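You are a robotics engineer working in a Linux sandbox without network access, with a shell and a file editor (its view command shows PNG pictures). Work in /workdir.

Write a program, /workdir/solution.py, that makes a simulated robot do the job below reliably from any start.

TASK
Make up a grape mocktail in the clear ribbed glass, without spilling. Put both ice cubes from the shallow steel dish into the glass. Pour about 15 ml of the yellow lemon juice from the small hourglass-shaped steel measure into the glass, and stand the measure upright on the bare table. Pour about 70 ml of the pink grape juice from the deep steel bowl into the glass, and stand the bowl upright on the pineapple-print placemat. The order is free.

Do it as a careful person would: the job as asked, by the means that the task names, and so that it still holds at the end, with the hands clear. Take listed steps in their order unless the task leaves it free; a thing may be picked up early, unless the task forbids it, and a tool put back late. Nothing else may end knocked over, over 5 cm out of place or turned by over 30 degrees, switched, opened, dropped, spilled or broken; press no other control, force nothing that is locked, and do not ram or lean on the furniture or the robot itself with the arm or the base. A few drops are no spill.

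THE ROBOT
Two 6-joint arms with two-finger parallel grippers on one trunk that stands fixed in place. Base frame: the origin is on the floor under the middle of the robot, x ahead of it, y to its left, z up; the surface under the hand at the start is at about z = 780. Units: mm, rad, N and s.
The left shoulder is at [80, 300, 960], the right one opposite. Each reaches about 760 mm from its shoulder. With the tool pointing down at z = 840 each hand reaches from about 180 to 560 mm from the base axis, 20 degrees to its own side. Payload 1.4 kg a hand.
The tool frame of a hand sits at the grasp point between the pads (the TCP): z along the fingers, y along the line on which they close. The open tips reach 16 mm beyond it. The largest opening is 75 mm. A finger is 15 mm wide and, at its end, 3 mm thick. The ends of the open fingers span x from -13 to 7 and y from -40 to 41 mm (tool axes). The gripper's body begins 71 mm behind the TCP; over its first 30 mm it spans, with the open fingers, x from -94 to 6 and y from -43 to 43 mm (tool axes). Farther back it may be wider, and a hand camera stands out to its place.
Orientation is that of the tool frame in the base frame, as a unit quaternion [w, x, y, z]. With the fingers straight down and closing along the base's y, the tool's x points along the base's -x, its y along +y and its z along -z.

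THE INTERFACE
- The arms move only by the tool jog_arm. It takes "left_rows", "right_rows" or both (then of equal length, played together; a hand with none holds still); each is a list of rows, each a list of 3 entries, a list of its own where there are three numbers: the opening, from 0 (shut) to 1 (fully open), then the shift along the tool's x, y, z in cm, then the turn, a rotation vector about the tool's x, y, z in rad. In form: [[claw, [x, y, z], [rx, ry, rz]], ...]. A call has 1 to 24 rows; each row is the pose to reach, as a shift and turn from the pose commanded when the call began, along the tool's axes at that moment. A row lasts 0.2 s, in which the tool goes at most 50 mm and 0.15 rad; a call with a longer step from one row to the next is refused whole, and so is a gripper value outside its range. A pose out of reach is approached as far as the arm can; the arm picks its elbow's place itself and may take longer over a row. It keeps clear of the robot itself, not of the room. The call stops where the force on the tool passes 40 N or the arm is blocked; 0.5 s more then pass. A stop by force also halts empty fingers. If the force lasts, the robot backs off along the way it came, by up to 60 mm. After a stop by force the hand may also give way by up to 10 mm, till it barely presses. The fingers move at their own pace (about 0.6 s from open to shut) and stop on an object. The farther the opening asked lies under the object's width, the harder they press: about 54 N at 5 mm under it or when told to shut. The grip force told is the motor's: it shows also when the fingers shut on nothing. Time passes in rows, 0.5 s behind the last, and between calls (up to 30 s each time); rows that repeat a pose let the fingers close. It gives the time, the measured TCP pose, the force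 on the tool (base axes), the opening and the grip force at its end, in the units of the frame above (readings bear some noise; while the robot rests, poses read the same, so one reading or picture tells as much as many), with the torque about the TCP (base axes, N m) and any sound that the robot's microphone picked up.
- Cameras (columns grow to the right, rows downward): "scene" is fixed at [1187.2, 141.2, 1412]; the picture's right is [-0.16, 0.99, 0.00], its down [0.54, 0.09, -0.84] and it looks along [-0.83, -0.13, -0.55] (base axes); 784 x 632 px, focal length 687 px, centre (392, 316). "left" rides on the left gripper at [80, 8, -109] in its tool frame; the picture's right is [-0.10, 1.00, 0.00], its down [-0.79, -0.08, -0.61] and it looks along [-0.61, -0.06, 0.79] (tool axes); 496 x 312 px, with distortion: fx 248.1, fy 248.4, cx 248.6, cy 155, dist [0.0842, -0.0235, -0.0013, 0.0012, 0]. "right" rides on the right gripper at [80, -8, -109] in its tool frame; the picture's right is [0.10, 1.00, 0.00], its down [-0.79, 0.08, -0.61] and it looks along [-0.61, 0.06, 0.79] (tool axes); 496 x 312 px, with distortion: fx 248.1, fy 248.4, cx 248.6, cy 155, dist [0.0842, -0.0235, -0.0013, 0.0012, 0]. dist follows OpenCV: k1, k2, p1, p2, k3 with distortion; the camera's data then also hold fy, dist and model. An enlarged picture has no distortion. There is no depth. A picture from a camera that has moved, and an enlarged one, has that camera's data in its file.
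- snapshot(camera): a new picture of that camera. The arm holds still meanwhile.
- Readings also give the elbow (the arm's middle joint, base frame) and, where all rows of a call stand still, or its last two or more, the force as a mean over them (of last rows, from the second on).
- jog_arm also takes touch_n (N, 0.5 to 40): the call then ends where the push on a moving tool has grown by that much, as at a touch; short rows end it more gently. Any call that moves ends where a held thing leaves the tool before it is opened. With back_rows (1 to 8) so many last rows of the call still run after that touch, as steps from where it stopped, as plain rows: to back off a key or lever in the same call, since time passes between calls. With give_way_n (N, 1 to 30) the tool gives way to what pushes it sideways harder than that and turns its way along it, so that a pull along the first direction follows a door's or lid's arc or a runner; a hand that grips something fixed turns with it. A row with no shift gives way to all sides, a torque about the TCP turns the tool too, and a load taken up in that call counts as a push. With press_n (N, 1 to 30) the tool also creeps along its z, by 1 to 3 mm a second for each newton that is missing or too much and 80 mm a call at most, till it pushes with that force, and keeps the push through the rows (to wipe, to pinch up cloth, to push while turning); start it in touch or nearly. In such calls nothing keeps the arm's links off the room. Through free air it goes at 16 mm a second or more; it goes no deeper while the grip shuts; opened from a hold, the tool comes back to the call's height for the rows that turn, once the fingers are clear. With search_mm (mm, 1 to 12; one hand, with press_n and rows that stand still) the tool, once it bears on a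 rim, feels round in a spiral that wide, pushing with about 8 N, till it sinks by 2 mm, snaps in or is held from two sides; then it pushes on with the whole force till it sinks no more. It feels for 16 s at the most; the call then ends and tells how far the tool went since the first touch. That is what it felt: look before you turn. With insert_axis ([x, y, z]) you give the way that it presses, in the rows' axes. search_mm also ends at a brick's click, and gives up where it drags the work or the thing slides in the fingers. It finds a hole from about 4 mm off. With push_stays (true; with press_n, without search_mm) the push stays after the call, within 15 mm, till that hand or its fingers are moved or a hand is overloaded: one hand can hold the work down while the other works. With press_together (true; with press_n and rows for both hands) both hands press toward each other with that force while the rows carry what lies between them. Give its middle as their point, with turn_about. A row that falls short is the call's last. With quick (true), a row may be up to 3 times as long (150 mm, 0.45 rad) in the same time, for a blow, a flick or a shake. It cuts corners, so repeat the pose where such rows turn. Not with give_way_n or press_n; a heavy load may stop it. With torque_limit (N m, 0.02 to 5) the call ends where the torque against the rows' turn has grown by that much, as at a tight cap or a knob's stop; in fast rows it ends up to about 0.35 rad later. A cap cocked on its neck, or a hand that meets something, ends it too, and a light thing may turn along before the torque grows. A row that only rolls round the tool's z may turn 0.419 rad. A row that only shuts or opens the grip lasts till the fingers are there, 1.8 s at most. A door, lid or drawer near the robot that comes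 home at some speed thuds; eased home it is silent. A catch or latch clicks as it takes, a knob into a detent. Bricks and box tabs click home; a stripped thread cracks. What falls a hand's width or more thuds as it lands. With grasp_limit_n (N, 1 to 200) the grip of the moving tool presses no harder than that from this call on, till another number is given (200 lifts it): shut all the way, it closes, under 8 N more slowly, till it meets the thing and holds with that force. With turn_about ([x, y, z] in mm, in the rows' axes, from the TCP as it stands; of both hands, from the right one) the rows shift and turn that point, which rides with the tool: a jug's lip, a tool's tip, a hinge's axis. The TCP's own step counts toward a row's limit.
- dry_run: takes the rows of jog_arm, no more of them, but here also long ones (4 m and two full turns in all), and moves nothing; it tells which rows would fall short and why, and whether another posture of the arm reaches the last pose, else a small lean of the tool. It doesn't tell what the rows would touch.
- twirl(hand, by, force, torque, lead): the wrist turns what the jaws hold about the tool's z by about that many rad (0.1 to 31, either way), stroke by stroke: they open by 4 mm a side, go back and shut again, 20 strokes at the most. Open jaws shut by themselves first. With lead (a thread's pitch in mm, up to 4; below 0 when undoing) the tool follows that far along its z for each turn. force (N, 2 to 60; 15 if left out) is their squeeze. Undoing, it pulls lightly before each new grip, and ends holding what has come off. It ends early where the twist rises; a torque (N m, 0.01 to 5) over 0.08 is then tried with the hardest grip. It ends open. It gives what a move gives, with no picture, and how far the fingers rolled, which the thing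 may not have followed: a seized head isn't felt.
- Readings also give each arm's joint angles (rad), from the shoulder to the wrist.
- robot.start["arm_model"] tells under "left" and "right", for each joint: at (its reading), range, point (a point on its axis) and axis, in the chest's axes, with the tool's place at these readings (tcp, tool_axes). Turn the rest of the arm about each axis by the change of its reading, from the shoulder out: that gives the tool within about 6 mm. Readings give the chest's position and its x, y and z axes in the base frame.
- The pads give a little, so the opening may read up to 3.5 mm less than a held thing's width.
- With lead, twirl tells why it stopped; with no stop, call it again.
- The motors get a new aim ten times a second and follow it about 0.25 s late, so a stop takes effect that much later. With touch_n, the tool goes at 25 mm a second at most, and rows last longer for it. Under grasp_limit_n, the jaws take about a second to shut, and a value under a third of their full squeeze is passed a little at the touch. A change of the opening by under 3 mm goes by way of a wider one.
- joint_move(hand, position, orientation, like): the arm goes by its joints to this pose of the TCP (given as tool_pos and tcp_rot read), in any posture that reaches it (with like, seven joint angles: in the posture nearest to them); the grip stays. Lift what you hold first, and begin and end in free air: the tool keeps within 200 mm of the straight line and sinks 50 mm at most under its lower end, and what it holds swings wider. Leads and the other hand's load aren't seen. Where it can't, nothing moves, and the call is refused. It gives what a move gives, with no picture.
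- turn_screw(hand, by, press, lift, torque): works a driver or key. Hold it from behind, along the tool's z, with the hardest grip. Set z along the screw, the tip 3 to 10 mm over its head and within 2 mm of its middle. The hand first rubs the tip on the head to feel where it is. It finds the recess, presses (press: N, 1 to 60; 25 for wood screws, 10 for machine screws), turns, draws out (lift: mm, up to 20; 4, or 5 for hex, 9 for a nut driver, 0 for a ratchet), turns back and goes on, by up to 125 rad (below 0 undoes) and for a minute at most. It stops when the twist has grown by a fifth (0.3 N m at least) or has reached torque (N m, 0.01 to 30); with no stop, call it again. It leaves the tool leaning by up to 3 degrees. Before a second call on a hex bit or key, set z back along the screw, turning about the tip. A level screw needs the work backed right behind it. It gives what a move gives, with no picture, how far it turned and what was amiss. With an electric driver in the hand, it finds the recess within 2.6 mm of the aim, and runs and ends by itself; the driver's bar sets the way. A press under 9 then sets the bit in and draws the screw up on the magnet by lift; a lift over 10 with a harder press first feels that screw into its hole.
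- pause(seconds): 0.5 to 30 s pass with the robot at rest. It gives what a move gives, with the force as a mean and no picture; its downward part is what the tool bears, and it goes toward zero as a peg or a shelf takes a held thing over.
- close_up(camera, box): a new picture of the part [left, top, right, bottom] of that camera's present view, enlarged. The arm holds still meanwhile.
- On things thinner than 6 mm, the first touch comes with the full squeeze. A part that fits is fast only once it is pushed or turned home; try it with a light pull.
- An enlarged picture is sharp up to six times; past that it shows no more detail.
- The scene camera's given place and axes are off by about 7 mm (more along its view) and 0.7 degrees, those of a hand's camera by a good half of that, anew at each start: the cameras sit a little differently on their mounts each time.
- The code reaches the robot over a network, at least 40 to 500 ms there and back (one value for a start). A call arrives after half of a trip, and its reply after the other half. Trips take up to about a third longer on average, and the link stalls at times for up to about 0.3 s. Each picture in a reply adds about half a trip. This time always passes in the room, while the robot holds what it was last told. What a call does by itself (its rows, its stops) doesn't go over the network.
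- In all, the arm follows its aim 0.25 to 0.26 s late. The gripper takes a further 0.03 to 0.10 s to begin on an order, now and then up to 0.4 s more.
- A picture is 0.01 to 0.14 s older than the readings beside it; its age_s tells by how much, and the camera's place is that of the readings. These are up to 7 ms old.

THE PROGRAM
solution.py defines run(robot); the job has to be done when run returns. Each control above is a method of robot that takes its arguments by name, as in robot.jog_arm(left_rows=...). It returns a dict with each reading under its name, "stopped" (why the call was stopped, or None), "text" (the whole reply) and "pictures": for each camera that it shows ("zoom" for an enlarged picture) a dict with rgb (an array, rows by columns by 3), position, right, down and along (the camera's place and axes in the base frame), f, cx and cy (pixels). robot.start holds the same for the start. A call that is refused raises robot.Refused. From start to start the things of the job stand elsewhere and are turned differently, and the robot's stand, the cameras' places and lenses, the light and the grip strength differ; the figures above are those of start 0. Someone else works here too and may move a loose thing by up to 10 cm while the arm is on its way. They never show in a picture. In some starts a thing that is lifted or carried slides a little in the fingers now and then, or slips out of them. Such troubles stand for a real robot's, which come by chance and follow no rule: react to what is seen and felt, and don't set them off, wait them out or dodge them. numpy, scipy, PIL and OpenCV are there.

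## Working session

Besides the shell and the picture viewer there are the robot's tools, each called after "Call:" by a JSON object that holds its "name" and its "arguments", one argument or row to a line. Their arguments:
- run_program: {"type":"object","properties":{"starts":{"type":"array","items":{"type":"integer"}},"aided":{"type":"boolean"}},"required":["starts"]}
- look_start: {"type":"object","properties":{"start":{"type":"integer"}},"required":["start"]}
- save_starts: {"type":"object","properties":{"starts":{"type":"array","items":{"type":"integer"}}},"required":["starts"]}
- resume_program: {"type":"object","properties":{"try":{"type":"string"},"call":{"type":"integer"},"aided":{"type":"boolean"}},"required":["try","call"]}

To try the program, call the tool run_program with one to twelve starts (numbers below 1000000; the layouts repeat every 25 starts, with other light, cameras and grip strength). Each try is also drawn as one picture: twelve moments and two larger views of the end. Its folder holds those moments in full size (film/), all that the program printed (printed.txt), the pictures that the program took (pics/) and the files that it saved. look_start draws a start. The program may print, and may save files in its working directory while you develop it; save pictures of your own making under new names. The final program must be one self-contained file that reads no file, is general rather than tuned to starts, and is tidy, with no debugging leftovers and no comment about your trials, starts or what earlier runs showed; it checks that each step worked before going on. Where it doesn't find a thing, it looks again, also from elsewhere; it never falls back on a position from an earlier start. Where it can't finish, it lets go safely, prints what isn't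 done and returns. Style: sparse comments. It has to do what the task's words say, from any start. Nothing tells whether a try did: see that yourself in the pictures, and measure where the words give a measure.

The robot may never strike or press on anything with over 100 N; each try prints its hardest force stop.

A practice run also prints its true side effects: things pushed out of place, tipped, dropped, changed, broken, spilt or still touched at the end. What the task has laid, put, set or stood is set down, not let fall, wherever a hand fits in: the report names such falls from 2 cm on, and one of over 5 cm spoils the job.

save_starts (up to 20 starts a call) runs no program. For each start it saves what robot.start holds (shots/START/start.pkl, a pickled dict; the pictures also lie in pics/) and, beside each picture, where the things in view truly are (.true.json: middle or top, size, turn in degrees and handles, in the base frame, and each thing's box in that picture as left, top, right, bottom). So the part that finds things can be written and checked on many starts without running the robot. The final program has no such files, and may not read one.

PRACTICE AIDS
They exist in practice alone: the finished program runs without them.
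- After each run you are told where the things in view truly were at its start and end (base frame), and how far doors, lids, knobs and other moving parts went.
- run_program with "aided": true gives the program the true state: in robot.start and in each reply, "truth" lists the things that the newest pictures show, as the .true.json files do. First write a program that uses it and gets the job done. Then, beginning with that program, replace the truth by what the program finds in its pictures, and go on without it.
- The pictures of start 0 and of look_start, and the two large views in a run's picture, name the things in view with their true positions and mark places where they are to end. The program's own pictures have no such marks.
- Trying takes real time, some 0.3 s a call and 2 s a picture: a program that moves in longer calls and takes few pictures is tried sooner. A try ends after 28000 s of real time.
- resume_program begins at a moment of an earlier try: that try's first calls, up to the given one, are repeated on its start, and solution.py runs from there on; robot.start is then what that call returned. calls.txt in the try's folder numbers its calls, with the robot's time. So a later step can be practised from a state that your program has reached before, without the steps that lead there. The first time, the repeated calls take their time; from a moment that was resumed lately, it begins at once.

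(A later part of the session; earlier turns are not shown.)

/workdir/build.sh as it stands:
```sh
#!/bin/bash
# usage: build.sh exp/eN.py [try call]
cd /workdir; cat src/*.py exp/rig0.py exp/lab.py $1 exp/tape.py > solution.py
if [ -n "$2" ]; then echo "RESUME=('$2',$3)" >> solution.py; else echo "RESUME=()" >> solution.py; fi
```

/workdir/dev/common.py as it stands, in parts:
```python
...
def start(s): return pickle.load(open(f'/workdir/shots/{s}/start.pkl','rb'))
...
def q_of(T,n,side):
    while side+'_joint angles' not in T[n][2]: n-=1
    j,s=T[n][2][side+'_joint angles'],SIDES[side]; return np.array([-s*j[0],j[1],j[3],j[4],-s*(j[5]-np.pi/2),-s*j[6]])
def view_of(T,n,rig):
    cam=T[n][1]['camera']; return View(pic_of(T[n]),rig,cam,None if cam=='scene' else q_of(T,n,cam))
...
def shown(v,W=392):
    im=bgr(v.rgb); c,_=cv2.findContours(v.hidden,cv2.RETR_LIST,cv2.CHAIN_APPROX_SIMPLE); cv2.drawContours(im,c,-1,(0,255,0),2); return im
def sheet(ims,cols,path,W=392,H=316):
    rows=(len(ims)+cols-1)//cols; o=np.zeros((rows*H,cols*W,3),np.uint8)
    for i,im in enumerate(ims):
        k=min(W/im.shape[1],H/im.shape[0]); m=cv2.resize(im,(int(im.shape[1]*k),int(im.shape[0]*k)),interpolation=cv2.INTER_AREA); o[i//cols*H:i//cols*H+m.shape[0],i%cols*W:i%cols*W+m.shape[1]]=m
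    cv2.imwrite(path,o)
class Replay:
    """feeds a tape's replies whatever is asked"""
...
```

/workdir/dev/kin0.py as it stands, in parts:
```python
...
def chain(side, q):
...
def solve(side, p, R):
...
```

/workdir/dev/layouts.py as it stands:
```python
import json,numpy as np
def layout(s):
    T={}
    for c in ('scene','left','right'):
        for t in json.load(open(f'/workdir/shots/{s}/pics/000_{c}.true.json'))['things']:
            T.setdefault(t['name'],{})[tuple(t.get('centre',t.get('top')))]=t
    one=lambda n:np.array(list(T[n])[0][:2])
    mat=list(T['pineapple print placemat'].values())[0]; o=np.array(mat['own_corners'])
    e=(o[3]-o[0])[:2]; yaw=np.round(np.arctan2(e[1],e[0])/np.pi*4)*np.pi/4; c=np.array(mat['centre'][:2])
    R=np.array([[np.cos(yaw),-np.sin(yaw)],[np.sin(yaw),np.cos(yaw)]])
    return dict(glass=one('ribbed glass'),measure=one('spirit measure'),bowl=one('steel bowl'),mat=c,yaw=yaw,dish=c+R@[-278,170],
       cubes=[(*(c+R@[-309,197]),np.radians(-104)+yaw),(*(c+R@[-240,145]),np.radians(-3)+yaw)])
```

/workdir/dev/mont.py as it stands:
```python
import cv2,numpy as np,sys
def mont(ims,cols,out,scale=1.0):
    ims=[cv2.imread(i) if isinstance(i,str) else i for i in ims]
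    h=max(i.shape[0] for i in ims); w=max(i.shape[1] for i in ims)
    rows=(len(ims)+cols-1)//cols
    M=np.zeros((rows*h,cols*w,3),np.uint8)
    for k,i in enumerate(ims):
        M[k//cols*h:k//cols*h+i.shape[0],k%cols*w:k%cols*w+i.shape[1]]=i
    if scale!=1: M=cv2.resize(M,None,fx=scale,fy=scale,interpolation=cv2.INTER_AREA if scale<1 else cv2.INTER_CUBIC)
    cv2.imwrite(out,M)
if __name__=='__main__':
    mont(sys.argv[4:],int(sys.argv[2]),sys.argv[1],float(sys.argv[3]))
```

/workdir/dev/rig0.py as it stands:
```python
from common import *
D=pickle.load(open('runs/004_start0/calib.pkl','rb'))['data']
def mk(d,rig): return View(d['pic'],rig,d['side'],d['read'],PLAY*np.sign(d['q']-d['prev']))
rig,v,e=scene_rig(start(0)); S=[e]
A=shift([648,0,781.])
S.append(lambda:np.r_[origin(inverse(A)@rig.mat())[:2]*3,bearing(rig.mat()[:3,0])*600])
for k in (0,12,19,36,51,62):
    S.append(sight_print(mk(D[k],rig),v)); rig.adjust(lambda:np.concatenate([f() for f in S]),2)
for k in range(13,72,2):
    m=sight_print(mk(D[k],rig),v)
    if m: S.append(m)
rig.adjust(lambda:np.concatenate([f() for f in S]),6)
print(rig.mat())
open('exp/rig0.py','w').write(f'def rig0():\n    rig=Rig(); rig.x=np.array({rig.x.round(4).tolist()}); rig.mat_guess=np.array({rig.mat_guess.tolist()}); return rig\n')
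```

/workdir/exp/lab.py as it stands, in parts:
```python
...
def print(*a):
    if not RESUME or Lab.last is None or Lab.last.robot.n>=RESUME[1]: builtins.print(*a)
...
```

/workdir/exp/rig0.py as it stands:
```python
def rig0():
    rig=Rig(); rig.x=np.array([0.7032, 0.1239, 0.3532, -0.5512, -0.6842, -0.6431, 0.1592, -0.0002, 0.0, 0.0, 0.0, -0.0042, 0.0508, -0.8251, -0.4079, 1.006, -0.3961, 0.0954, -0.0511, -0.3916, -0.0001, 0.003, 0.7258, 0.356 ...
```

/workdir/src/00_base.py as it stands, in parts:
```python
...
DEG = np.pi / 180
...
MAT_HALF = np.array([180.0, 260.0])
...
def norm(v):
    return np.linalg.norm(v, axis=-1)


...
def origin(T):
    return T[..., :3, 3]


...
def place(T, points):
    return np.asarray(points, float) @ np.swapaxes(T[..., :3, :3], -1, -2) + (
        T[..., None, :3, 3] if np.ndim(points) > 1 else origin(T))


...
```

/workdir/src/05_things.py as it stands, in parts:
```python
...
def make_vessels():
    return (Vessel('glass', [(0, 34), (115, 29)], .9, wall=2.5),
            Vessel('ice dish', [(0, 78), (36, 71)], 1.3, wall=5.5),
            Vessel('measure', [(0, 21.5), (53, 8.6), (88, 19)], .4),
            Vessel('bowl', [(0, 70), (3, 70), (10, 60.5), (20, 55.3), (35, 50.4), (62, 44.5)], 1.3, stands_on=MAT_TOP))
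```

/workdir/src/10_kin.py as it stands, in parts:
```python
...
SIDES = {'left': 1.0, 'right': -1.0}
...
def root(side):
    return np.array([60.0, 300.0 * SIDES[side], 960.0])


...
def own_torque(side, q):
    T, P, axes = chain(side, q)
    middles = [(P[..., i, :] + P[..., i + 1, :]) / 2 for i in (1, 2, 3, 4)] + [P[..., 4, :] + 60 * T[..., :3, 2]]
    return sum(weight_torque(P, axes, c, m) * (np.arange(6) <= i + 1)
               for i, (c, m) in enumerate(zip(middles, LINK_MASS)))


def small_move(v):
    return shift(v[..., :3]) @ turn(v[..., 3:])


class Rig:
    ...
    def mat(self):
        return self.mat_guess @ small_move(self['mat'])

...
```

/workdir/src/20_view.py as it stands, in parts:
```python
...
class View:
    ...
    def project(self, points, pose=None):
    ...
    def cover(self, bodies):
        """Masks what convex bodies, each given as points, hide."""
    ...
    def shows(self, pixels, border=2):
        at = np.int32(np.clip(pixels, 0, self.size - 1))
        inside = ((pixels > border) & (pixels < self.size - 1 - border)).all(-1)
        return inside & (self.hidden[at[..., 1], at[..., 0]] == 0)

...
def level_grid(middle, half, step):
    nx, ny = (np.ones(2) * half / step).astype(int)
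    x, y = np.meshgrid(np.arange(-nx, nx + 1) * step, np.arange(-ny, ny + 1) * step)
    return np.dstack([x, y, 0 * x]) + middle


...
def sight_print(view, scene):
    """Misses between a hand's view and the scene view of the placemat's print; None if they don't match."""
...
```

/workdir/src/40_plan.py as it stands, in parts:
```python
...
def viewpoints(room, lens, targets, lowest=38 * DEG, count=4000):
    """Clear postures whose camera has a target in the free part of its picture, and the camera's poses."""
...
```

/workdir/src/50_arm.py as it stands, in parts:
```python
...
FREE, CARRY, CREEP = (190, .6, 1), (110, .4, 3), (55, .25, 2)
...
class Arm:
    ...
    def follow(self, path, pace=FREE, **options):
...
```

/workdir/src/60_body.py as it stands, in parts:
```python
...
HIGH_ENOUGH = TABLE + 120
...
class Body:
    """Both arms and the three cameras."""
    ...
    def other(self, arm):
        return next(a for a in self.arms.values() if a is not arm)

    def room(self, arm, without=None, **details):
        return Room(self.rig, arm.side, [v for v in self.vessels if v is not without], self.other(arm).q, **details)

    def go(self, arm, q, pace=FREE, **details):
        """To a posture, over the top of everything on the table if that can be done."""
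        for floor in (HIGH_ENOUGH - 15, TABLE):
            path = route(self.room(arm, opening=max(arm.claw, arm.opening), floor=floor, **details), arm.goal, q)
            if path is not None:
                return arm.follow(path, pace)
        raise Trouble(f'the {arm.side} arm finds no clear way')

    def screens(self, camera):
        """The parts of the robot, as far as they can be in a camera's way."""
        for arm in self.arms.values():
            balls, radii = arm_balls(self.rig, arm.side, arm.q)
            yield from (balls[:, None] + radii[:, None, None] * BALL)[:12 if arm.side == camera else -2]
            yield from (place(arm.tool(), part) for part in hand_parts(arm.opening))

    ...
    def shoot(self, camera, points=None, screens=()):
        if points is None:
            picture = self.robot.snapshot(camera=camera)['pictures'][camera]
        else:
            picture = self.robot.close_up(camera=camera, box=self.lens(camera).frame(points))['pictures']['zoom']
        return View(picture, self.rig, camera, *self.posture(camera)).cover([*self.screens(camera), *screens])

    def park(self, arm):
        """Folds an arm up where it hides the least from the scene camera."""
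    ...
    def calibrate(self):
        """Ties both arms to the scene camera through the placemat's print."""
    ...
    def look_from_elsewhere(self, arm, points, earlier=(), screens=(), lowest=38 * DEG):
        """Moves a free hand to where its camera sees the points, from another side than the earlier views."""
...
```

View /workdir/view/a.png

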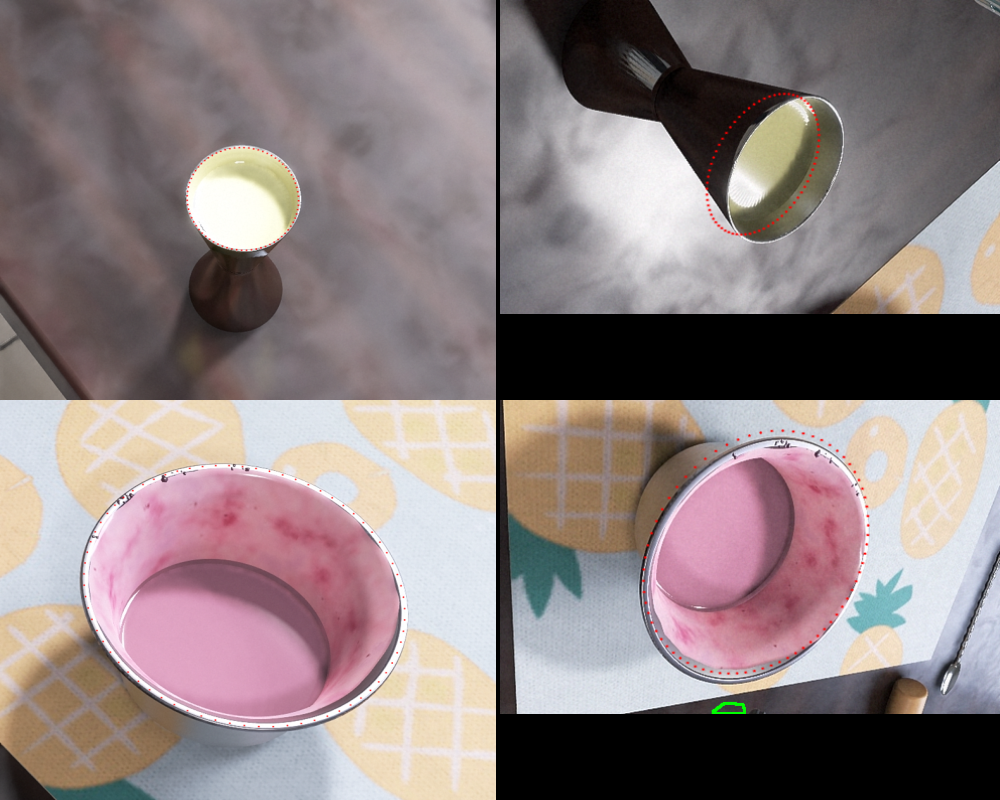

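```bash
cd /workdir && cat > dev/t15.py <<'E'
from common import *
import common
def calib(run):
    r=Replay(run); b=Body(r,make_vessels()); got=[]
    sp=common.sight_print
    def spy(view,scene):
        s=sp(view,scene); got.append((view,s,b.arms[view.camera].drift.copy(),scene)); return s
    common.sight_print=spy; b.calibrate(); common.sight_print=sp
    return b,got
if __name__=='__main__':
  for run in sys.argv[1:]:
    b,got=calib(run); rig=b.rig; print(run,'chi2 prior',(rig.x**2).sum().round(1))
    ims=[]
    for view,s,drift,scene in got:
        if s is None: print(view.camera,view.q,'no match'); continue
        m=s(); print(view.camera,view.q,len(m)//2,'rms',np.sqrt((m**2).mean()).round(2),'mean',m.reshape(-1,2).mean(0),'drift',drift,'tau',own_torque(view.camera,view.q))
        ims.append(shown(view))
    sheet(ims,4,f'view/a.png',372,234)
E
time python3 dev/t15.py 014_start2 014_start13 014_start16 014_start15
```

```text
014_start2 chi2 prior 21.6
left [-0.82  0.78  1.07  0.52 -0.84  1.51] 144 rms 0.12 mean [-0.01 -0.  ] drift [-1.  1. -1. -1. -1.  1.] tau [ 0.   10.48  5.27  0.76  0.19 -0.  ]
left [-0.36  0.6   1.01  1.25  0.3  -1.69] 85 rms 0.14 mean [ 0.02 -0.05] drift [ 1. -1. -1.  1.  1. -1.] tau [ 0.    8.91  4.76  0.33 -0.1  -0.  ]
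left [-0.63  0.29  1.51  0.7   0.12 -0.56] 138 rms 0.12 mean [0.03 0.02] drift [-1. -1.  1. -1. -1.  1.] tau [ 0.    7.35  5.24  0.72 -0.03  0.  ]
left [-0.26  0.65  0.96  1.03  0.33  1.93] 118 rms 0.13 mean [ 0.   -0.02] drift [ 1.  1. -1.  1.  1.  1.] tau [ 0.    9.45  5.    0.58 -0.1  -0.  ]
left [-0.27  0.56  1.24  0.64 -0.03  0.94] 131 rms 0.1 mean [-0.02  0.03] drift [-1. -1.  1. -1. -1. -1.] tau [0.   9.24 5.3  0.78 0.01 0.  ]
right [-0.02  0.99  0.75  1.28 -0.79  1.72] 128 rms 0.15 mean [0.02 0.02] drift [ 1.  1. -1.  1. -1.  1.] tau [ 0.   10.81  4.63  0.13  0.25  0.  ]
right [ 0.52  0.34  1.7   0.33  0.81 -0.79] 146 rms 0.11 mean [-0.07 -0.04] drift [ 1. -1.  1. -1.  1. -1.] tau [ 0.    7.62  5.16  0.77 -0.18 -0.  ]
right [-0.14  0.59  1.17  1.09 -0.45 -1.24] 114 rms 0.15 mean [ 0.02 -0.03] drift [-1.  1. -1.  1. -1. -1.] tau [ 0.    8.97  4.85  0.34  0.15 -0.  ]
right [ 0.46  0.86  0.78  1.35  0.44 -0.82] 161 rms 0.11 mean [0.04 0.09] drift [ 1.  1. -1.  1.  1.  1.] tau [ 0.   10.2   4.62  0.17 -0.15 -0.  ]
right [ 0.32  0.46  1.42  0.73 -0.38  0.54] 163 rms 0.13 mean [-0.01 -0.04] drift [-1. -1.  1. -1. -1.  1.] tau [ 0.    8.37  5.11  0.6   0.11 -0.  ]
014_start13 chi2 prior 43.7
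left [-0.67  0.47  1.56  0.3  -0.65  1.52] 71 rms 0.22 mean [-0.03  0.01] drift [-1.  1. -1. -1. -1.  1.] tau [0.   8.59 5.22 0.82 0.15 0.  ]
left [-0.29  0.86  0.87  1.22  0.8  -1.91] 70 rms 0.24 mean [0.04 0.05] drift [ 1.  1. -1.  1.  1. -1.] tau [ 0.   10.29  4.71  0.2  -0.25  0.  ]
left [-0.62  0.75  0.58  1.33 -0.    0.06] 76 rms 0.31 mean [0.06 0.08] drift [-1. -1. -1.  1. -1.  1.] tau [ 0.    9.61  4.56  0.56  0.   -0.  ]
left [-0.39  0.42  1.6   0.38  0.33 -1.38] 59 rms 0.3 mean [ 0.01 -0.18] drift [ 1. -1.  1. -1.  1. -1.] tau [ 0.    8.23  5.22  0.8  -0.09  0.  ]
left [-0.37  0.53  1.48  0.43  0.73 -1.59] 67 rms 0.22 mean [-0.13  0.03] drift [ 1.  1. -1.  1.  1. -1.] tau [ 0.    8.87  5.15  0.72 -0.18 -0.  ]
right [ 0.    0.46  1.49  0.49 -0.6   1.59] 71 rms 0.3 mean [0.01 0.25] drift [ 1.  1. -1. -1. -1.  1.] tau [0.   8.49 5.21 0.74 0.15 0.  ]
right [ 0.32  0.66  1.02  1.28  0.56 -1.84] 132 rms 0.18 mean [-0.09 -0.14] drift [ 1.  1. -1.  1.  1. -1.] tau [ 0.    9.21  4.68  0.2  -0.18 -0.  ]
right [ 0.08  0.51  1.27  0.98  0.18 -0.15] 72 rms 0.26 mean [ 0.2  -0.06] drift [-1. -1.  1. -1. -1.  1.] tau [ 0.    8.57  4.96  0.45 -0.06 -0.  ]
right [ 0.44  0.86  0.77  1.11  0.75 -0.67] 96 rms 0.19 mean [ 0.04 -0.11] drift [ 1.  1. -1.  1.  1. -1.] tau [ 0.   10.46  4.88  0.44 -0.22 -0.  ]
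right [ 0.22  0.77  0.89  0.76 -0.17 -1.8 ] 95 rms 0.22 mean [-0.09  0.07] drift [-1. -1.  1. -1. -1. -1.] tau [ 0.   10.4   5.26  0.79  0.05 -0.  ]
014_start16 chi2 prior 26.8
left [-0.92  0.92  0.65  0.96  0.09 -1.57] 81 rms 0.26 mean [-0.03  0.04] drift [-1.  1. -1. -1.  1. -1.] tau [ 0.   10.96  5.08  0.68 -0.03  0.  ]
left [-0.95  0.46  1.63 -0.11 -0.04  1.66] 88 rms 0.2 mean [-0.07 -0.06] drift [-1. -1.  1. -1. -1.  1.] tau [ 0.    8.73  5.45  1.11  0.01 -0.  ]
left [-1.02  0.74  0.65  1.23 -0.29  1.15] 71 rms 0.36 mean [ 0.09 -0.17] drift [-1.  1. -1.  1. -1. -1.] tau [ 0.    9.67  4.71  0.59  0.09 -0.  ]
left [-0.92  0.55  1.33  0.48 -0.1   1.93] 82 rms 0.28 mean [0.24 0.1 ] drift [ 1. -1.  1. -1.  1.  1.] tau [ 0.    9.19  5.36  0.85  0.02 -0.  ]
left [-1.03  0.68  0.91  0.95 -0.08  1.26] 94 rms 0.23 mean [-0.18  0.08] drift [-1.  1. -1.  1.  1. -1.] tau [0.   9.73 5.09 0.68 0.02 0.  ]
right [-0.61 -0.57  2.65  0.17 -0.68  1.91] 126 rms 0.2 mean [0.07 0.06] drift [-1. -1.  1. -1. -1.  1.] tau [ 0.    1.26  5.23  0.88  0.14 -0.  ]
right [ 0.34  0.66  1.19  1.41  0.66 -1.83] 192 rms 0.15 mean [-0.05 -0.02] drift [ 1.  1. -1.  1.  1. -1.] tau [ 0.    8.9   4.39 -0.13 -0.22  0.  ]
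right [-1.13 -0.38  2.26  1.24 -0.7  -0.96] 155 rms 0.15 mean [ 0.   -0.01] drift [-1. -1.  1. -1. -1.  1.] tau [0.   1.78 4.53 0.02 0.23 0.  ]
right [-0.15  0.77  0.88  1.39 -0.03  0.54] 168 rms 0.17 mean [ 0.06 -0.03] drift [ 1.  1. -1.  1.  1.  1.] tau [0.   9.71 4.59 0.13 0.01 0.  ]
right [ 0.23 -0.26  2.14  0.83  0.46  1.81] 127 rms 0.21 mean [-0.08  0.02] drift [ 1. -1.  1. -1.  1.  1.] tau [ 0.    3.07  5.    0.49 -0.14  0.  ]
014_start15 chi2 prior 89.6
left [ 0.28  1.    0.64  1.33  0.63 -1.65] 120 rms 0.13 mean [0.   0.01] drift [-1.  1. -1.  1.  1. -1.] tau [ 0.   10.86  4.65  0.2  -0.2  -0.  ]
left [-0.87  0.    2.17  0.25 -0.88  1.46] 121 rms 0.18 mean [-0.02 -0.11] drift [-1. -1.  1. -1. -1.  1.] tau [ 0.    4.96  4.94  0.71  0.2  -0.  ]
left [-0.04  0.71  0.94  1.17  0.22  1.76] 158 rms 0.12 mean [0.02 0.02] drift [ 1.  1. -1.  1.  1.  1.] tau [ 0.    9.67  4.84  0.38 -0.07 -0.  ]
left [-0.88  0.72  1.04  1.1  -0.67  1.21] 111 rms 0.15 mean [0.01 0.08] drift [-1.  1.  1. -1. -1. -1.] tau [ 0.    9.68  4.82  0.31  0.21 -0.  ]
left [-0.55  0.74  0.75  1.4  -0.34 -0.65] 149 rms 0.12 mean [-0.02  0.  ] drift [ 1.  1. -1.  1.  1. -1.] tau [ 0.    9.59  4.59  0.3   0.11 -0.  ]
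right [ 0.2   0.84  0.58  1.41 -0.38  1.73] 85 rms 0.52 mean [-0.51 -0.31] drift [ 1.  1. -1.  1. -1.  1.] tau [ 0.   10.05  4.54  0.36  0.13 -0.  ]
right [ 1.05  0.9   0.86  0.84  0.76 -1.7 ] 188 rms 0.16 mean [-0.06 -0.06] drift [ 1.  1.  1. -1.  1. -1.] tau [ 0.   10.87  5.08  0.57 -0.21 -0.  ]
right [ 0.19  0.57  1.31  0.6  -0.19 -1.67] 99 rms 0.67 mean [ 0.54 -0.29] drift [-1. -1.  1. -1. -1.  1.] tau [ 0.    9.22  5.24  0.74  0.05 -0.  ]
right [0.18 0.68 0.96 1.15 0.01 0.23] 90 rms 0.59 mean [0.2  0.69] drift [-1.  1. -1.  1.  1.  1.] tau [ 0.    9.51  4.87  0.42 -0.   -0.  ]
right [ 0.02  0.75  0.75  1.32 -0.58  0.62] 87 rms 0.25 mean [0.04 0.16] drift [-1.  1. -1.  1. -1.  1.] tau [ 0.    9.71  4.66  0.36  0.18 -0.  ]
real	0m45.377s
user	0m56.623s
sys	0m0.637s
```

View /workdir/view/a.png

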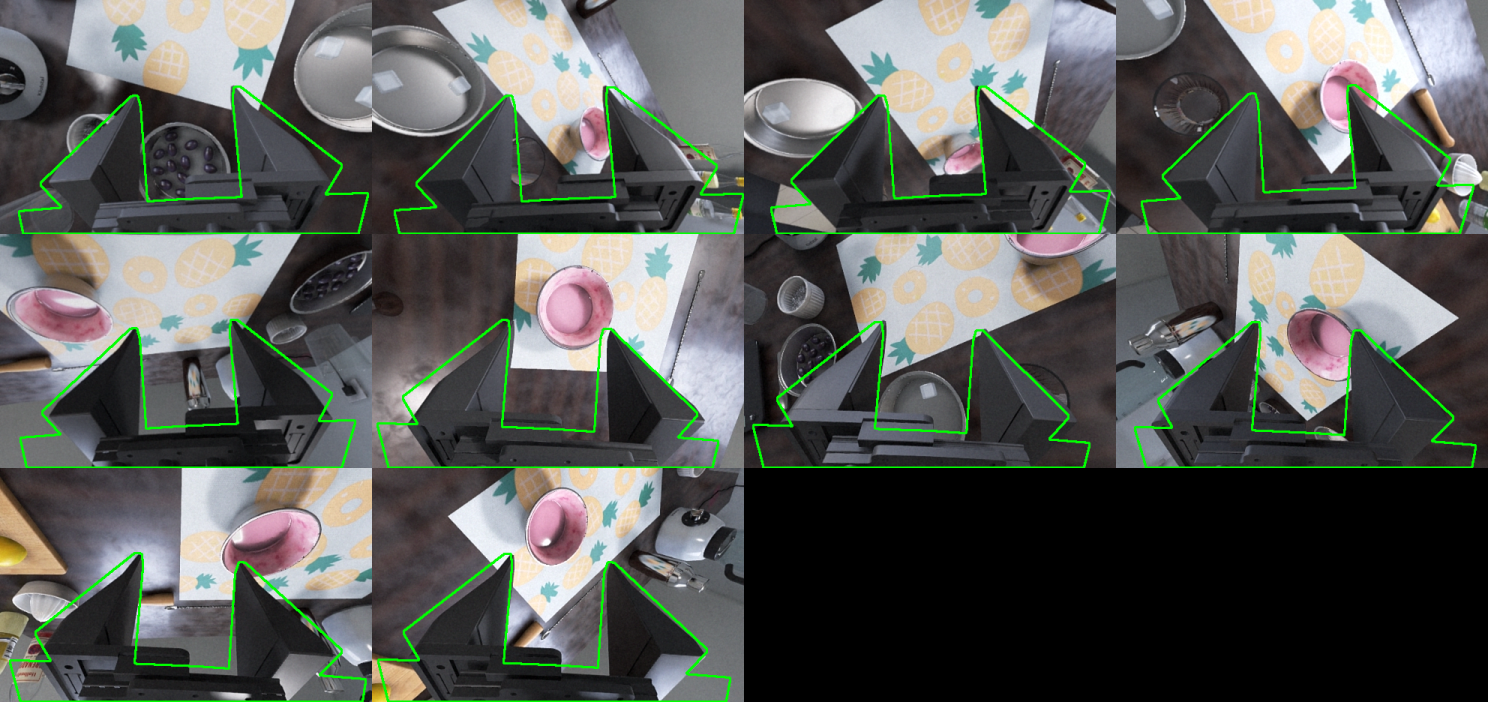

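```bash
cd /workdir && cat > exp/e8.py <<'E'
def run(robot):
    V=glass,dish,measure,bowl=make_vessels(); b=Body(robot,V); b.calibrate(); rig=b.rig
    scene=b.shoot('scene'); T={t['name']:t for t in robot.start['truth']+robot.truth}
    for v,n in zip(V,('ribbed glass','ice dish','spirit measure','steel bowl')):
        if n in T: v.at=np.r_[T[n]['centre'][:2],v.top]
    log=[]; rng=np.random.default_rng(1); extra=[]
    for arm in b.arms.values():
        lens=b.lens(arm.side)
        spots = place(rig.mat(), level_grid(0, MAT_HALF - 15, 32).reshape(-1, 3))
        spots = spots[scene.shows(scene.project(spots))]
        q, cameras = viewpoints(b.room(arm, floor=HIGH_ENOUGH), lens, spots, 30*DEG, 12000)
        offsets = spots - origin(cameras)[:, None]
        filled = (lens.shows(lens.project(spots, cameras), 12) * -offsets[..., 2] / norm(offsets) ** 3).sum(1)
        q = q[filled >= min(np.percentile(filled, 30), 2e-4)]; tried=[q.mean(0)]
        for i in range(18):
            novelty = np.min([norm((q - e) * [1, 1, .7, 1.3, 1.6, .6]) for e in tried], 0)
            tried.append(q[np.argmax(novelty - .35 * abs(q - arm.goal).max(1))])
            try: b.go(arm,tried[-1])
            except Halted: raise
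            except Trouble: continue
            b.shoot(arm.side); extra.append(robot.n)
            if i%2==0:
                arm.follow([arm.goal-.03*np.sign(arm.drift)],CREEP); b.shoot(arm.side); extra.append(robot.n)
        b.park(arm)
    for v in (dish,glass,measure,bowl):
        if v.at is None: print('no',v.name); continue
        ring=v.at+v.ring(); frame=v.at+v.ring()*(1+25/v.radius)
        views=[b.shoot('scene',frame)]; ns=[robot.n]
        arm=min(b.arms.values(),key=lambda a:norm(root(a.side)-v.at)); b.park(b.other(arm))
        for i in range(3 if v is dish else 2):
            if b.look_from_elsewhere(arm,ring,views,lowest=(58 if v is dish else 38)*DEG): views.append(b.shoot(arm.side,v.at+v.ring()*1.05 if v is dish else frame)); ns.append(robot.n)
        log.append((v.name,ns,[w.q for w in views],[w.hidden for w in views]))
    pickle.dump((rig.x,rig.mat_guess,log),open('rig.pkl','wb')); pickle.dump(extra,open('extra.pkl','wb'))
    print('end',robot.clock)
E
./build.sh exp/e8.py
```

```text
(no output)
```

Call:
{"name": "run_program", "arguments": {
  "starts": [3,6,8,15,22,41],
  "aided": true
}}

```text
start 3: the program ran to its end; ended at 253 s after 158 calls; force stops 0; side effects: none; picture: runs/015_start3/film.png
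truly, at the start (base frame, mm): ice cube middle [339.0, 97.0, 792.0], turned -104.0 degrees; ribbed glass middle [398.0, -130.0, 838.0], turned -140.0 degrees; ice cube middle [408.0, 45.0, 792.0], turned -3.0 degrees; spirit measure middle [305.0, -247.0, 824.0], turned -161.0 degrees; dark wooden table top [670.0, -100.0, 780.0], turned -90.0 degrees; steel bowl middle [741.0, -158.0, 812.0], turned 151.0 degrees; pineapple print placemat middle [648.0, -100.0, 781.0], its own corners [[468.0, 160.0, 781.0], [468.0, -360.0, 781.0], [828.0, -360.0, 781.0], [828.0, 160.0, 781.0]], 100% lying open; black grape middle [510.0, 291.0, 791.0], turned 67.0 degrees; black grape middle [515.0, 264.0, 790.0], turned -174.0 degrees; black grape middle [528.0, 307.0, 790.0], turned 144.0 degrees; black grape middle [524.0, 240.0, 791.0], turned -83.0 degrees; black grape middle [550.0, 322.0, 790.0], turned 12.0 degrees; black grape middle [555.0, 295.0, 790.0], turned -19.0 degrees; black grape middle [557.0, 269.0, 791.0], turned 119.0 degrees; grape dish middle [560.0, 275.0, 798.0], turned -90.0 degrees; black grape middle [556.0, 236.0, 791.0], turned 39.0 degrees
truly, at the end (base frame, mm): ice cube middle [339.0, 97.0, 792.0], turned -104.0 degrees; ribbed glass middle [398.0, -130.0, 838.0], turned -140.0 degrees; ice cube middle [408.0, 45.0, 792.0], turned -3.0 degrees; spirit measure middle [305.0, -247.0, 824.0], turned -161.0 degrees; dark wooden table top [670.0, -100.0, 780.0], turned -90.0 degrees; steel bowl middle [741.0, -158.0, 812.0], turned 151.0 degrees; pineapple print placemat middle [648.0, -100.0, 781.0], its own corners [[468.0, 160.0, 781.0], [468.0, -360.0, 781.0], [828.0, -360.0, 781.0], [828.0, 160.0, 781.0]], 100% lying open; ice dish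 middle [370.0, 70.0, 798.0], turned -90.0 degrees; kitchen scale tare button middle [494.0, 465.0, 799.0], slid to -0.0 (shut 0.0, open 2.0); black grape middle [510.0, 291.0, 791.0], turned 67.0 degrees; black grape middle [528.0, 307.0, 790.0], turned 144.0 degrees; black grape middle [515.0, 264.0, 790.0], turned -174.0 degrees; sugar spoon middle [558.0, 388.0, 784.0], turned 2.0 degrees; black grape middle [550.0, 322.0, 790.0], turned 12.0 degrees; black grape middle [524.0, 240.0, 791.0], turned -83.0 degrees; black grape middle [555.0, 295.0, 790.0], turned -19.0 degrees
truly, parts that move: kitchen scale tare button slides from 0 (shut) to 2 (open) mm: -0 at the start, -0 to -0 on the way, -0 at the end; blender speed dial turns from 0 (shut) to 120 (open) degrees: 0 at the start, 0 to 0 on the way, 0 at the end; blender paddle turns from 0 (shut) to 180 (open) degrees: -0 at the start, -0 to -0 on the way, -0 at the end
no ice dish
end 252.6

start 6: the program ran to its end; ended at 305 s after 169 calls; force stops 0; side effects: none; picture: runs/015_start6/film.png
truly, at the start (base frame, mm): ice cube middle [339.0, 397.0, 792.0], turned -104.0 degrees; ribbed glass middle [315.0, 188.0, 838.0], turned -45.0 degrees; ice cube middle [408.0, 345.0, 792.0], turned -3.0 degrees; spirit measure middle [239.0, -37.0, 824.0], turned 71.0 degrees; dark wooden table top [670.0, 200.0, 780.0], turned -90.0 degrees; steel bowl middle [684.0, 158.0, 812.0], turned 129.0 degrees; pineapple print placemat middle [648.0, 200.0, 781.0], its own corners [[468.0, 460.0, 781.0], [468.0, -60.0, 781.0], [828.0, -60.0, 781.0], [828.0, 460.0, 781.0]], 100% lying open; ice dish middle [370.0, 370.0, 798.0], turned -90.0 degrees; lemon half middle [525.0, -345.0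, 813.0], turned -90.0 degrees; wooden board middle [580.0, -430.0, 788.0], turned -90.0 degrees; mint sprig middle [514.0, -506.0, 799.0], turned -105.0 degrees; black grape middle [524.0, 540.0, 791.0], turned -83.0 degrees; mint sprig middle [580.0, -511.0, 799.0], turned -80.0 degrees; black grape middle [556.0, 536.0, 791.0], turned 39.0 degrees; black grape middle [515.0, 564.0, 790.0], turned -174.0 degrees; black grape middle [594.0, 531.0, 791.0], turned -145.0 degrees
truly, at the end (base frame, mm): ice cube middle [339.0, 397.0, 792.0], turned -104.0 degrees; ribbed glass middle [315.0, 188.0, 838.0], turned -45.0 degrees; spirit measure middle [239.0, -37.0, 824.0], turned 71.0 degrees; dark wooden table top [670.0, 200.0, 780.0], turned -90.0 degrees; steel bowl middle [684.0, 158.0, 812.0], turned 129.0 degrees; pineapple print placemat middle [648.0, 200.0, 781.0], its own corners [[468.0, 460.0, 781.0], [468.0, -60.0, 781.0], [828.0, -60.0, 781.0], [828.0, 460.0, 781.0]], 100% lying open; lemon half middle [525.0, -345.0, 813.0], turned -90.0 degrees; mint sprig middle [514.0, -506.0, 799.0], turned -105.0 degrees; lemon half middle [560.0, -415.0, 811.0], turned 10.0 degrees; wooden board middle [580.0, -430.0, 788.0], turned -90.0 degrees; lemon half middle [615.0, -350.0, 814.0], turned -40.0 degrees; bar spoon middle [865.0, 40.0, 784.0], turned -90.0 degrees; mint sprig middle [580.0, -511.0, 799.0], turned -80.0 degrees; ice dish middle [370.0, 370.0, 798.0], turned -90.0 degrees
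end 304.7

start 8: the program ran to its end; ended at 247 s after 167 calls; force stops 0; side effects: none; picture: runs/015_start8/film.png
truly, at the start (base frame, mm): ice cube middle [339.0, 147.0, 792.0], turned -104.0 degrees; ribbed glass middle [396.0, -190.0, 838.0], turned -52.0 degrees; ice cube middle [408.0, 95.0, 792.0], turned -3.0 degrees; spirit measure middle [414.0, -367.0, 824.0], turned -162.0 degrees; dark wooden table top [670.0, -50.0, 780.0], turned -90.0 degrees; steel bowl middle [650.0, 79.0, 812.0], turned 97.0 degrees; pineapple print placemat middle [648.0, -50.0, 781.0], its own corners [[468.0, 210.0, 781.0], [468.0, -310.0, 781.0], [828.0, -310.0, 781.0], [828.0, 210.0, 781.0]], 100% lying open; black grape middle [515.0, 314.0, 790.0], turned -174.0 degrees; black grape middle [510.0, 341.0, 791.0], turned 67.0 degrees; black grape middle [524.0, 290.0, 791.0], turned -83.0 degrees; black grape middle [528.0, 357.0, 790.0], turned 144.0 degrees; black grape middle [556.0, 286.0, 791.0], turned 39.0 degrees; black grape middle [557.0, 319.0, 791.0], turned 119.0 degrees; grape dish middle [560.0, 325.0, 798.0], turned -90.0 degrees; black grape middle [555.0, 345.0, 790.0], turned -19.0 degrees; black grape middle [550.0, 372.0, 790.0], turned 12.0 degrees
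truly, at the end (base frame, mm): ice cube middle [339.0, 147.0, 792.0], turned -104.0 degrees; ribbed glass middle [396.0, -190.0, 838.0], turned -52.0 degrees; ice cube middle [408.0, 95.0, 792.0], turned -3.0 degrees; spirit measure middle [414.0, -367.0, 824.0], turned -162.0 degrees; dark wooden table top [670.0, -50.0, 780.0], turned -90.0 degrees; steel bowl middle [650.0, 79.0, 812.0], turned 97.0 degrees; pineapple print placemat middle [648.0, -50.0, 781.0], its own corners [[468.0, 210.0, 781.0], [468.0, -310.0, 781.0], [828.0, -310.0, 781.0], [828.0, 210.0, 781.0]], 100% lying open; ice dish middle [370.0, 120.0, 798.0], turned -90.0 degrees; black grape middle [524.0, 290.0, 791.0], turned -83.0 degrees; black grape middle [556.0, 286.0, 791.0], turned 39.0 degrees; black grape middle [594.0, 281.0, 791.0], turned -145.0 degrees; black grape middle [515.0, 314.0, 790.0], turned -174.0 degrees; black grape middle [586.0, 303.0, 790.0], turned -62.0 degrees; black grape middle [557.0, 319.0, 791.0], turned 119.0 degrees; grape dish middle [560.0, 325.0, 798.0], turned -90.0 degrees; black grape middle [510.0, 341.0, 791.0], turned 67.0 degrees
truly, parts that move: kitchen scale tare button slides from 0 (shut) to 2 (open) mm: -0 at the start, -0 to -0 on the way, -0 at the end
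end 247.2

start 15: the program ran to its end; ended at 277 s after 166 calls; force stops 0; side effects: none; picture: runs/015_start15/film.png
truly, at the start (base frame, mm): ice cube middle [389.0, 247.0, 792.0], turned -104.0 degrees; ribbed glass middle [410.0, 61.0, 838.0], turned -2.0 degrees; ice cube middle [458.0, 195.0, 792.0], turned -3.0 degrees; spirit measure middle [328.0, -111.0, 824.0], turned 32.0 degrees; dark wooden table top [720.0, 50.0, 780.0], turned -90.0 degrees; steel bowl middle [622.0, -80.0, 812.0], turned 149.0 degrees; pineapple print placemat middle [698.0, 50.0, 781.0], its own corners [[518.0, 310.0, 781.0], [518.0, -210.0, 781.0], [878.0, -210.0, 781.0], [878.0, 310.0, 781.0]], 100% lying open; ice dish middle [420.0, 220.0, 798.0], turned -90.0 degrees; left table drawer middle [457.0, 360.0, 679.0], slid to 0.0 (shut 0.0, open 320.0); black grape middle [606.0, 386.0, 791.0], turned 39.0 degrees; black grape middle [607.0, 419.0, 791.0], turned 119.0 degrees; grape dish middle [610.0, 425.0, 798.0], turned -90.0 degrees; black grape middle [605.0, 445.0, 790.0], turned -19.0 degrees; lemon half middle [575.0, -495.0, 813.0], turned -90.0 degrees; black grape middle [644.0, 381.0, 791.0], turned -145.0 degrees; black grape middle [636.0, 403.0, 790.0], turned -62.0 degrees
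truly, at the end (base frame, mm): ice cube middle [389.0, 247.0, 792.0], turned -104.0 degrees; ribbed glass middle [410.0, 61.0, 838.0], turned -2.0 degrees; ice cube middle [458.0, 195.0, 792.0], turned -3.0 degrees; spirit measure middle [328.0, -111.0, 824.0], turned 32.0 degrees; dark wooden table top [720.0, 50.0, 780.0], turned -90.0 degrees; steel bowl middle [622.0, -80.0, 812.0], turned 149.0 degrees; pineapple print placemat middle [698.0, 50.0, 781.0], its own corners [[518.0, 310.0, 781.0], [518.0, -210.0, 781.0], [878.0, -210.0, 781.0], [878.0, 310.0, 781.0]], 100% lying open; right table drawer middle [457.0, -260.0, 679.0], slid to 0.0 (shut 0.0, open 320.0); ice dish middle [420.0, 220.0, 798.0], turned -90.0 degrees; black grape middle [560.0, 441.0, 791.0], turned 67.0 degrees; black grape middle [565.0, 414.0, 790.0], turned -174.0 degrees; black grape middle [574.0, 390.0, 791.0], turned -83.0 degrees; black grape middle [578.0, 457.0, 790.0], turned 144.0 degrees; left table drawer middle [457.0, 360.0, 679.0], slid to 0.0 (shut 0.0, open 320.0)
truly, parts that move: left table drawer slides from 0 (shut) to 320 (open) mm: 0 at the start, 0 to 0 on the way, 0 at the end; blender speed dial turns from 0 (shut) to 120 (open) degrees: 0 at the start, 0 to 0 on the way, 0 at the end; right table drawer slides from 0 (shut) to 320 (open) mm: 0 at the start, 0 to 0 on the way, 0 at the end
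end 276.7

start 22: the program ran to its end; ended at 246 s after 168 calls; force stops 0; side effects: none; picture: runs/015_start22/film.png
truly, at the start (base frame, mm): ice cube middle [389.0, 347.0, 792.0], turned -104.0 degrees; ribbed glass middle [381.0, 140.0, 838.0], turned 156.0 degrees; ice cube middle [458.0, 295.0, 792.0], turned -3.0 degrees; spirit measure middle [347.0, -129.0, 824.0], turned -126.0 degrees; dark wooden table top [720.0, 150.0, 780.0], turned -90.0 degrees; steel bowl middle [782.0, 163.0, 812.0], turned -154.0 degrees; pineapple print placemat middle [698.0, 150.0, 781.0], its own corners [[518.0, 410.0, 781.0], [518.0, -110.0, 781.0], [878.0, -110.0, 781.0], [878.0, 410.0, 781.0]], 100% lying open; ice dish middle [420.0, 320.0, 798.0], turned -90.0 degrees; lemon half middle [575.0, -395.0, 813.0], turned -90.0 degrees; lemon half middle [610.0, -465.0, 811.0], turned 10.0 degrees; lemon half middle [665.0, -400.0, 814.0], turned -40.0 degrees; black grape middle [560.0, 541.0, 791.0], turned 67.0 degrees; wooden board middle [630.0, -480.0, 788.0], turned -90.0 degrees; mint sprig middle [564.0, -556.0, 799.0], turned -105.0 degrees; grape dish middle [610.0, 525.0, 798.0], turned -90.0 degrees; black grape middle [578.0, 557.0, 790.0], turned 144.0 degrees
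truly, at the end (base frame, mm): ice cube middle [389.0, 347.0, 792.0], turned -104.0 degrees; ice cube middle [458.0, 295.0, 792.0], turned -3.0 degrees; spirit measure middle [347.0, -129.0, 824.0], turned -126.0 degrees; dark wooden table top [720.0, 150.0, 780.0], turned -90.0 degrees; steel bowl middle [782.0, 163.0, 812.0], turned -154.0 degrees; pineapple print placemat middle [698.0, 150.0, 781.0], its own corners [[518.0, 410.0, 781.0], [518.0, -110.0, 781.0], [878.0, -110.0, 781.0], [878.0, 410.0, 781.0]], 100% lying open; ice dish middle [420.0, 320.0, 798.0], turned -90.0 degrees; sugar pot middle [765.0, 520.0, 803.0], turned -90.0 degrees; cocktail shaker middle [960.0, 275.0, 851.0], turned -90.0 degrees; lemon half middle [575.0, -395.0, 813.0], turned -90.0 degrees; mint sprig middle [564.0, -556.0, 799.0], turned -105.0 degrees
truly, parts that move: blender speed dial turns from 0 (shut) to 120 (open) degrees: 0 at the start, 0 to 0 on the way, 0 at the end; blender paddle turns from 0 (shut) to 180 (open) degrees: -0 at the start, -0 to -0 on the way, -0 at the end
end 245.3

start 41: the program ran to its end; ended at 244 s after 168 calls; force stops 0; side effects: none; picture: runs/015_start41/film.png
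truly, at the start (base frame, mm): ice cube middle [379.0, -101.0, 792.0], turned -149.0 degrees; ribbed glass middle [206.0, -234.0, 838.0], turned -88.0 degrees; ice cube middle [391.0, -186.0, 792.0], turned -48.0 degrees; spirit measure middle [16.0, -500.0, 824.0], turned 58.0 degrees; dark wooden table top [474.0, -474.0, 780.0], turned -135.0 degrees; steel bowl middle [595.0, -421.0, 812.0], turned 52.0 degrees; pineapple print placemat middle [458.0, -458.0, 781.0], its own corners [[515.0, -147.0, 781.0], [147.0, -515.0, 781.0], [402.0, -769.0, 781.0], [769.0, -402.0, 781.0]], 100% lying open; ice dish middle [382.0, -141.0, 798.0], turned -135.0 degrees; black grape middle [611.0, -130.0, 791.0], turned -128.0 degrees; black grape middle [631.0, -156.0, 791.0], turned -6.0 degrees; black grape middle [622.0, -106.0, 790.0], turned 141.0 degrees; black grape middle [664.0, -165.0, 790.0], turned -107.0 degrees; black grape middle [655.0, -133.0, 791.0], turned 74.0 degrees; left table drawer middle [507.0, -68.0, 679.0], slid to 0.0 (shut 0.0, open 320.0); grape dish middle [661.0, -131.0, 798.0], turned -135.0 degrees; black grape middle [690.0, -169.0, 790.0], turned 5.0 degrees
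truly, at the end (base frame, mm): ice cube middle [379.0, -101.0, 792.0], turned -149.0 degrees; ribbed glass middle [206.0, -234.0, 838.0], turned -88.0 degrees; ice cube middle [391.0, -186.0, 792.0], turned -48.0 degrees; spirit measure middle [16.0, -500.0, 824.0], turned 58.0 degrees; dark wooden table top [474.0, -474.0, 780.0], turned -135.0 degrees; steel bowl middle [595.0, -421.0, 812.0], turned 52.0 degrees; pineapple print placemat middle [458.0, -458.0, 781.0], its own corners [[515.0, -147.0, 781.0], [147.0, -515.0, 781.0], [402.0, -769.0, 781.0], [769.0, -402.0, 781.0]], 100% lying open; ice dish middle [382.0, -141.0, 798.0], turned -135.0 degrees; black grape middle [631.0, -156.0, 791.0], turned -6.0 degrees; black grape middle [654.0, -185.0, 791.0], turned 170.0 degrees; black grape middle [611.0, -130.0, 791.0], turned -128.0 degrees; shaker top middle [732.0, -555.0, 958.0], turned -135.0 degrees; black grape middle [664.0, -165.0, 790.0], turned -107.0 degrees; black grape middle [622.0, -106.0, 790.0], turned 141.0 degrees; black grape middle [655.0, -133.0, 791.0], turned 74.0 degrees; grape dish middle [661.0, -131.0, 798.0], turned -135.0 degrees
truly, parts that move: left table drawer slides from 0 (shut) to 320 (open) mm: 0 at the start, 0 to 0 on the way, 0 at the end; kitchen scale tare button slides from 0 (shut) to 2 (open) mm: -0 at the start, -0 to -0 on the way, -0 at the end; blender speed dial turns from 0 (shut) to 120 (open) degrees: 0 at the start, 0 to 0 on the way, 0 at the end; blender paddle turns from 0 (shut) to 180 (open) degrees: -0 at the start, -0 to -0 on the way, -0 at the end; blender drive turns from 0 (shut) to 180 (open) degrees: 0 at the start, 0 to 0 on the way, 0 at the end
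end 243.5
```

```bash
cd /workdir && cat >> dev/common.py <<'E'
def aims_of(T):
    P={s:chain(s,q_of(T,0,s))[0] for s in SIDES}; out=[]
    for name,kw,r in T:
        for s in SIDES:
            if s+'_rows' in kw: c,p,w=kw[s+'_rows'][-1]; P[s]=P[s]@small_move(np.r_[np.array(p)*10,w])
        out.append({s:solve(s,P[s]) for s in SIDES})
    return out
E
cat > dev/t16.py <<'E'
from t15 import *
for run in sys.argv[1:]:
    b,got=calib(run); rig=b.rig; T=b.robot.T; A=aims_of(T); scene=got[0][3]
    ns=[n for n in range(1,len(T)) if T[n][0]=='snapshot' and T[n][1]['camera']!='scene']; data=[]
    for n in ns:
        v=view_of(T,n,rig)
        for s in SIDES: b.arms[s].q=q_of(T,n,s); b.arms[s].play=0
        v.cover(b.screens(v.camera)); s=sight_print(v,scene)
        if s is None: continue
        c=dict(zip(s.__code__.co_freevars,[x.cell_contents for x in s.__closure__]))
        data.append(dict(n=n,side=v.camera,q=v.q,aim=A[n][v.camera],here=c['here'],rays=c['rays']))
    sn=[n for n in range(1,len(T)) if T[n][0]=='close_up'][0]
    pickle.dump((rig.x,rig.mat_guess,sn,data),open(f'runs/{run}/pairs.pkl','wb')); print(run,len(ns),len(data))
E
(python3 dev/t16.py 015_start3 015_start6 015_start8 & python3 dev/t16.py 015_start15 015_start22 015_start41; wait)
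```

```text
015_start3 64 64
015_start6 64 63
015_start8 64 62
015_start15 64 63
015_start22 64 64
015_start41 64 64
```

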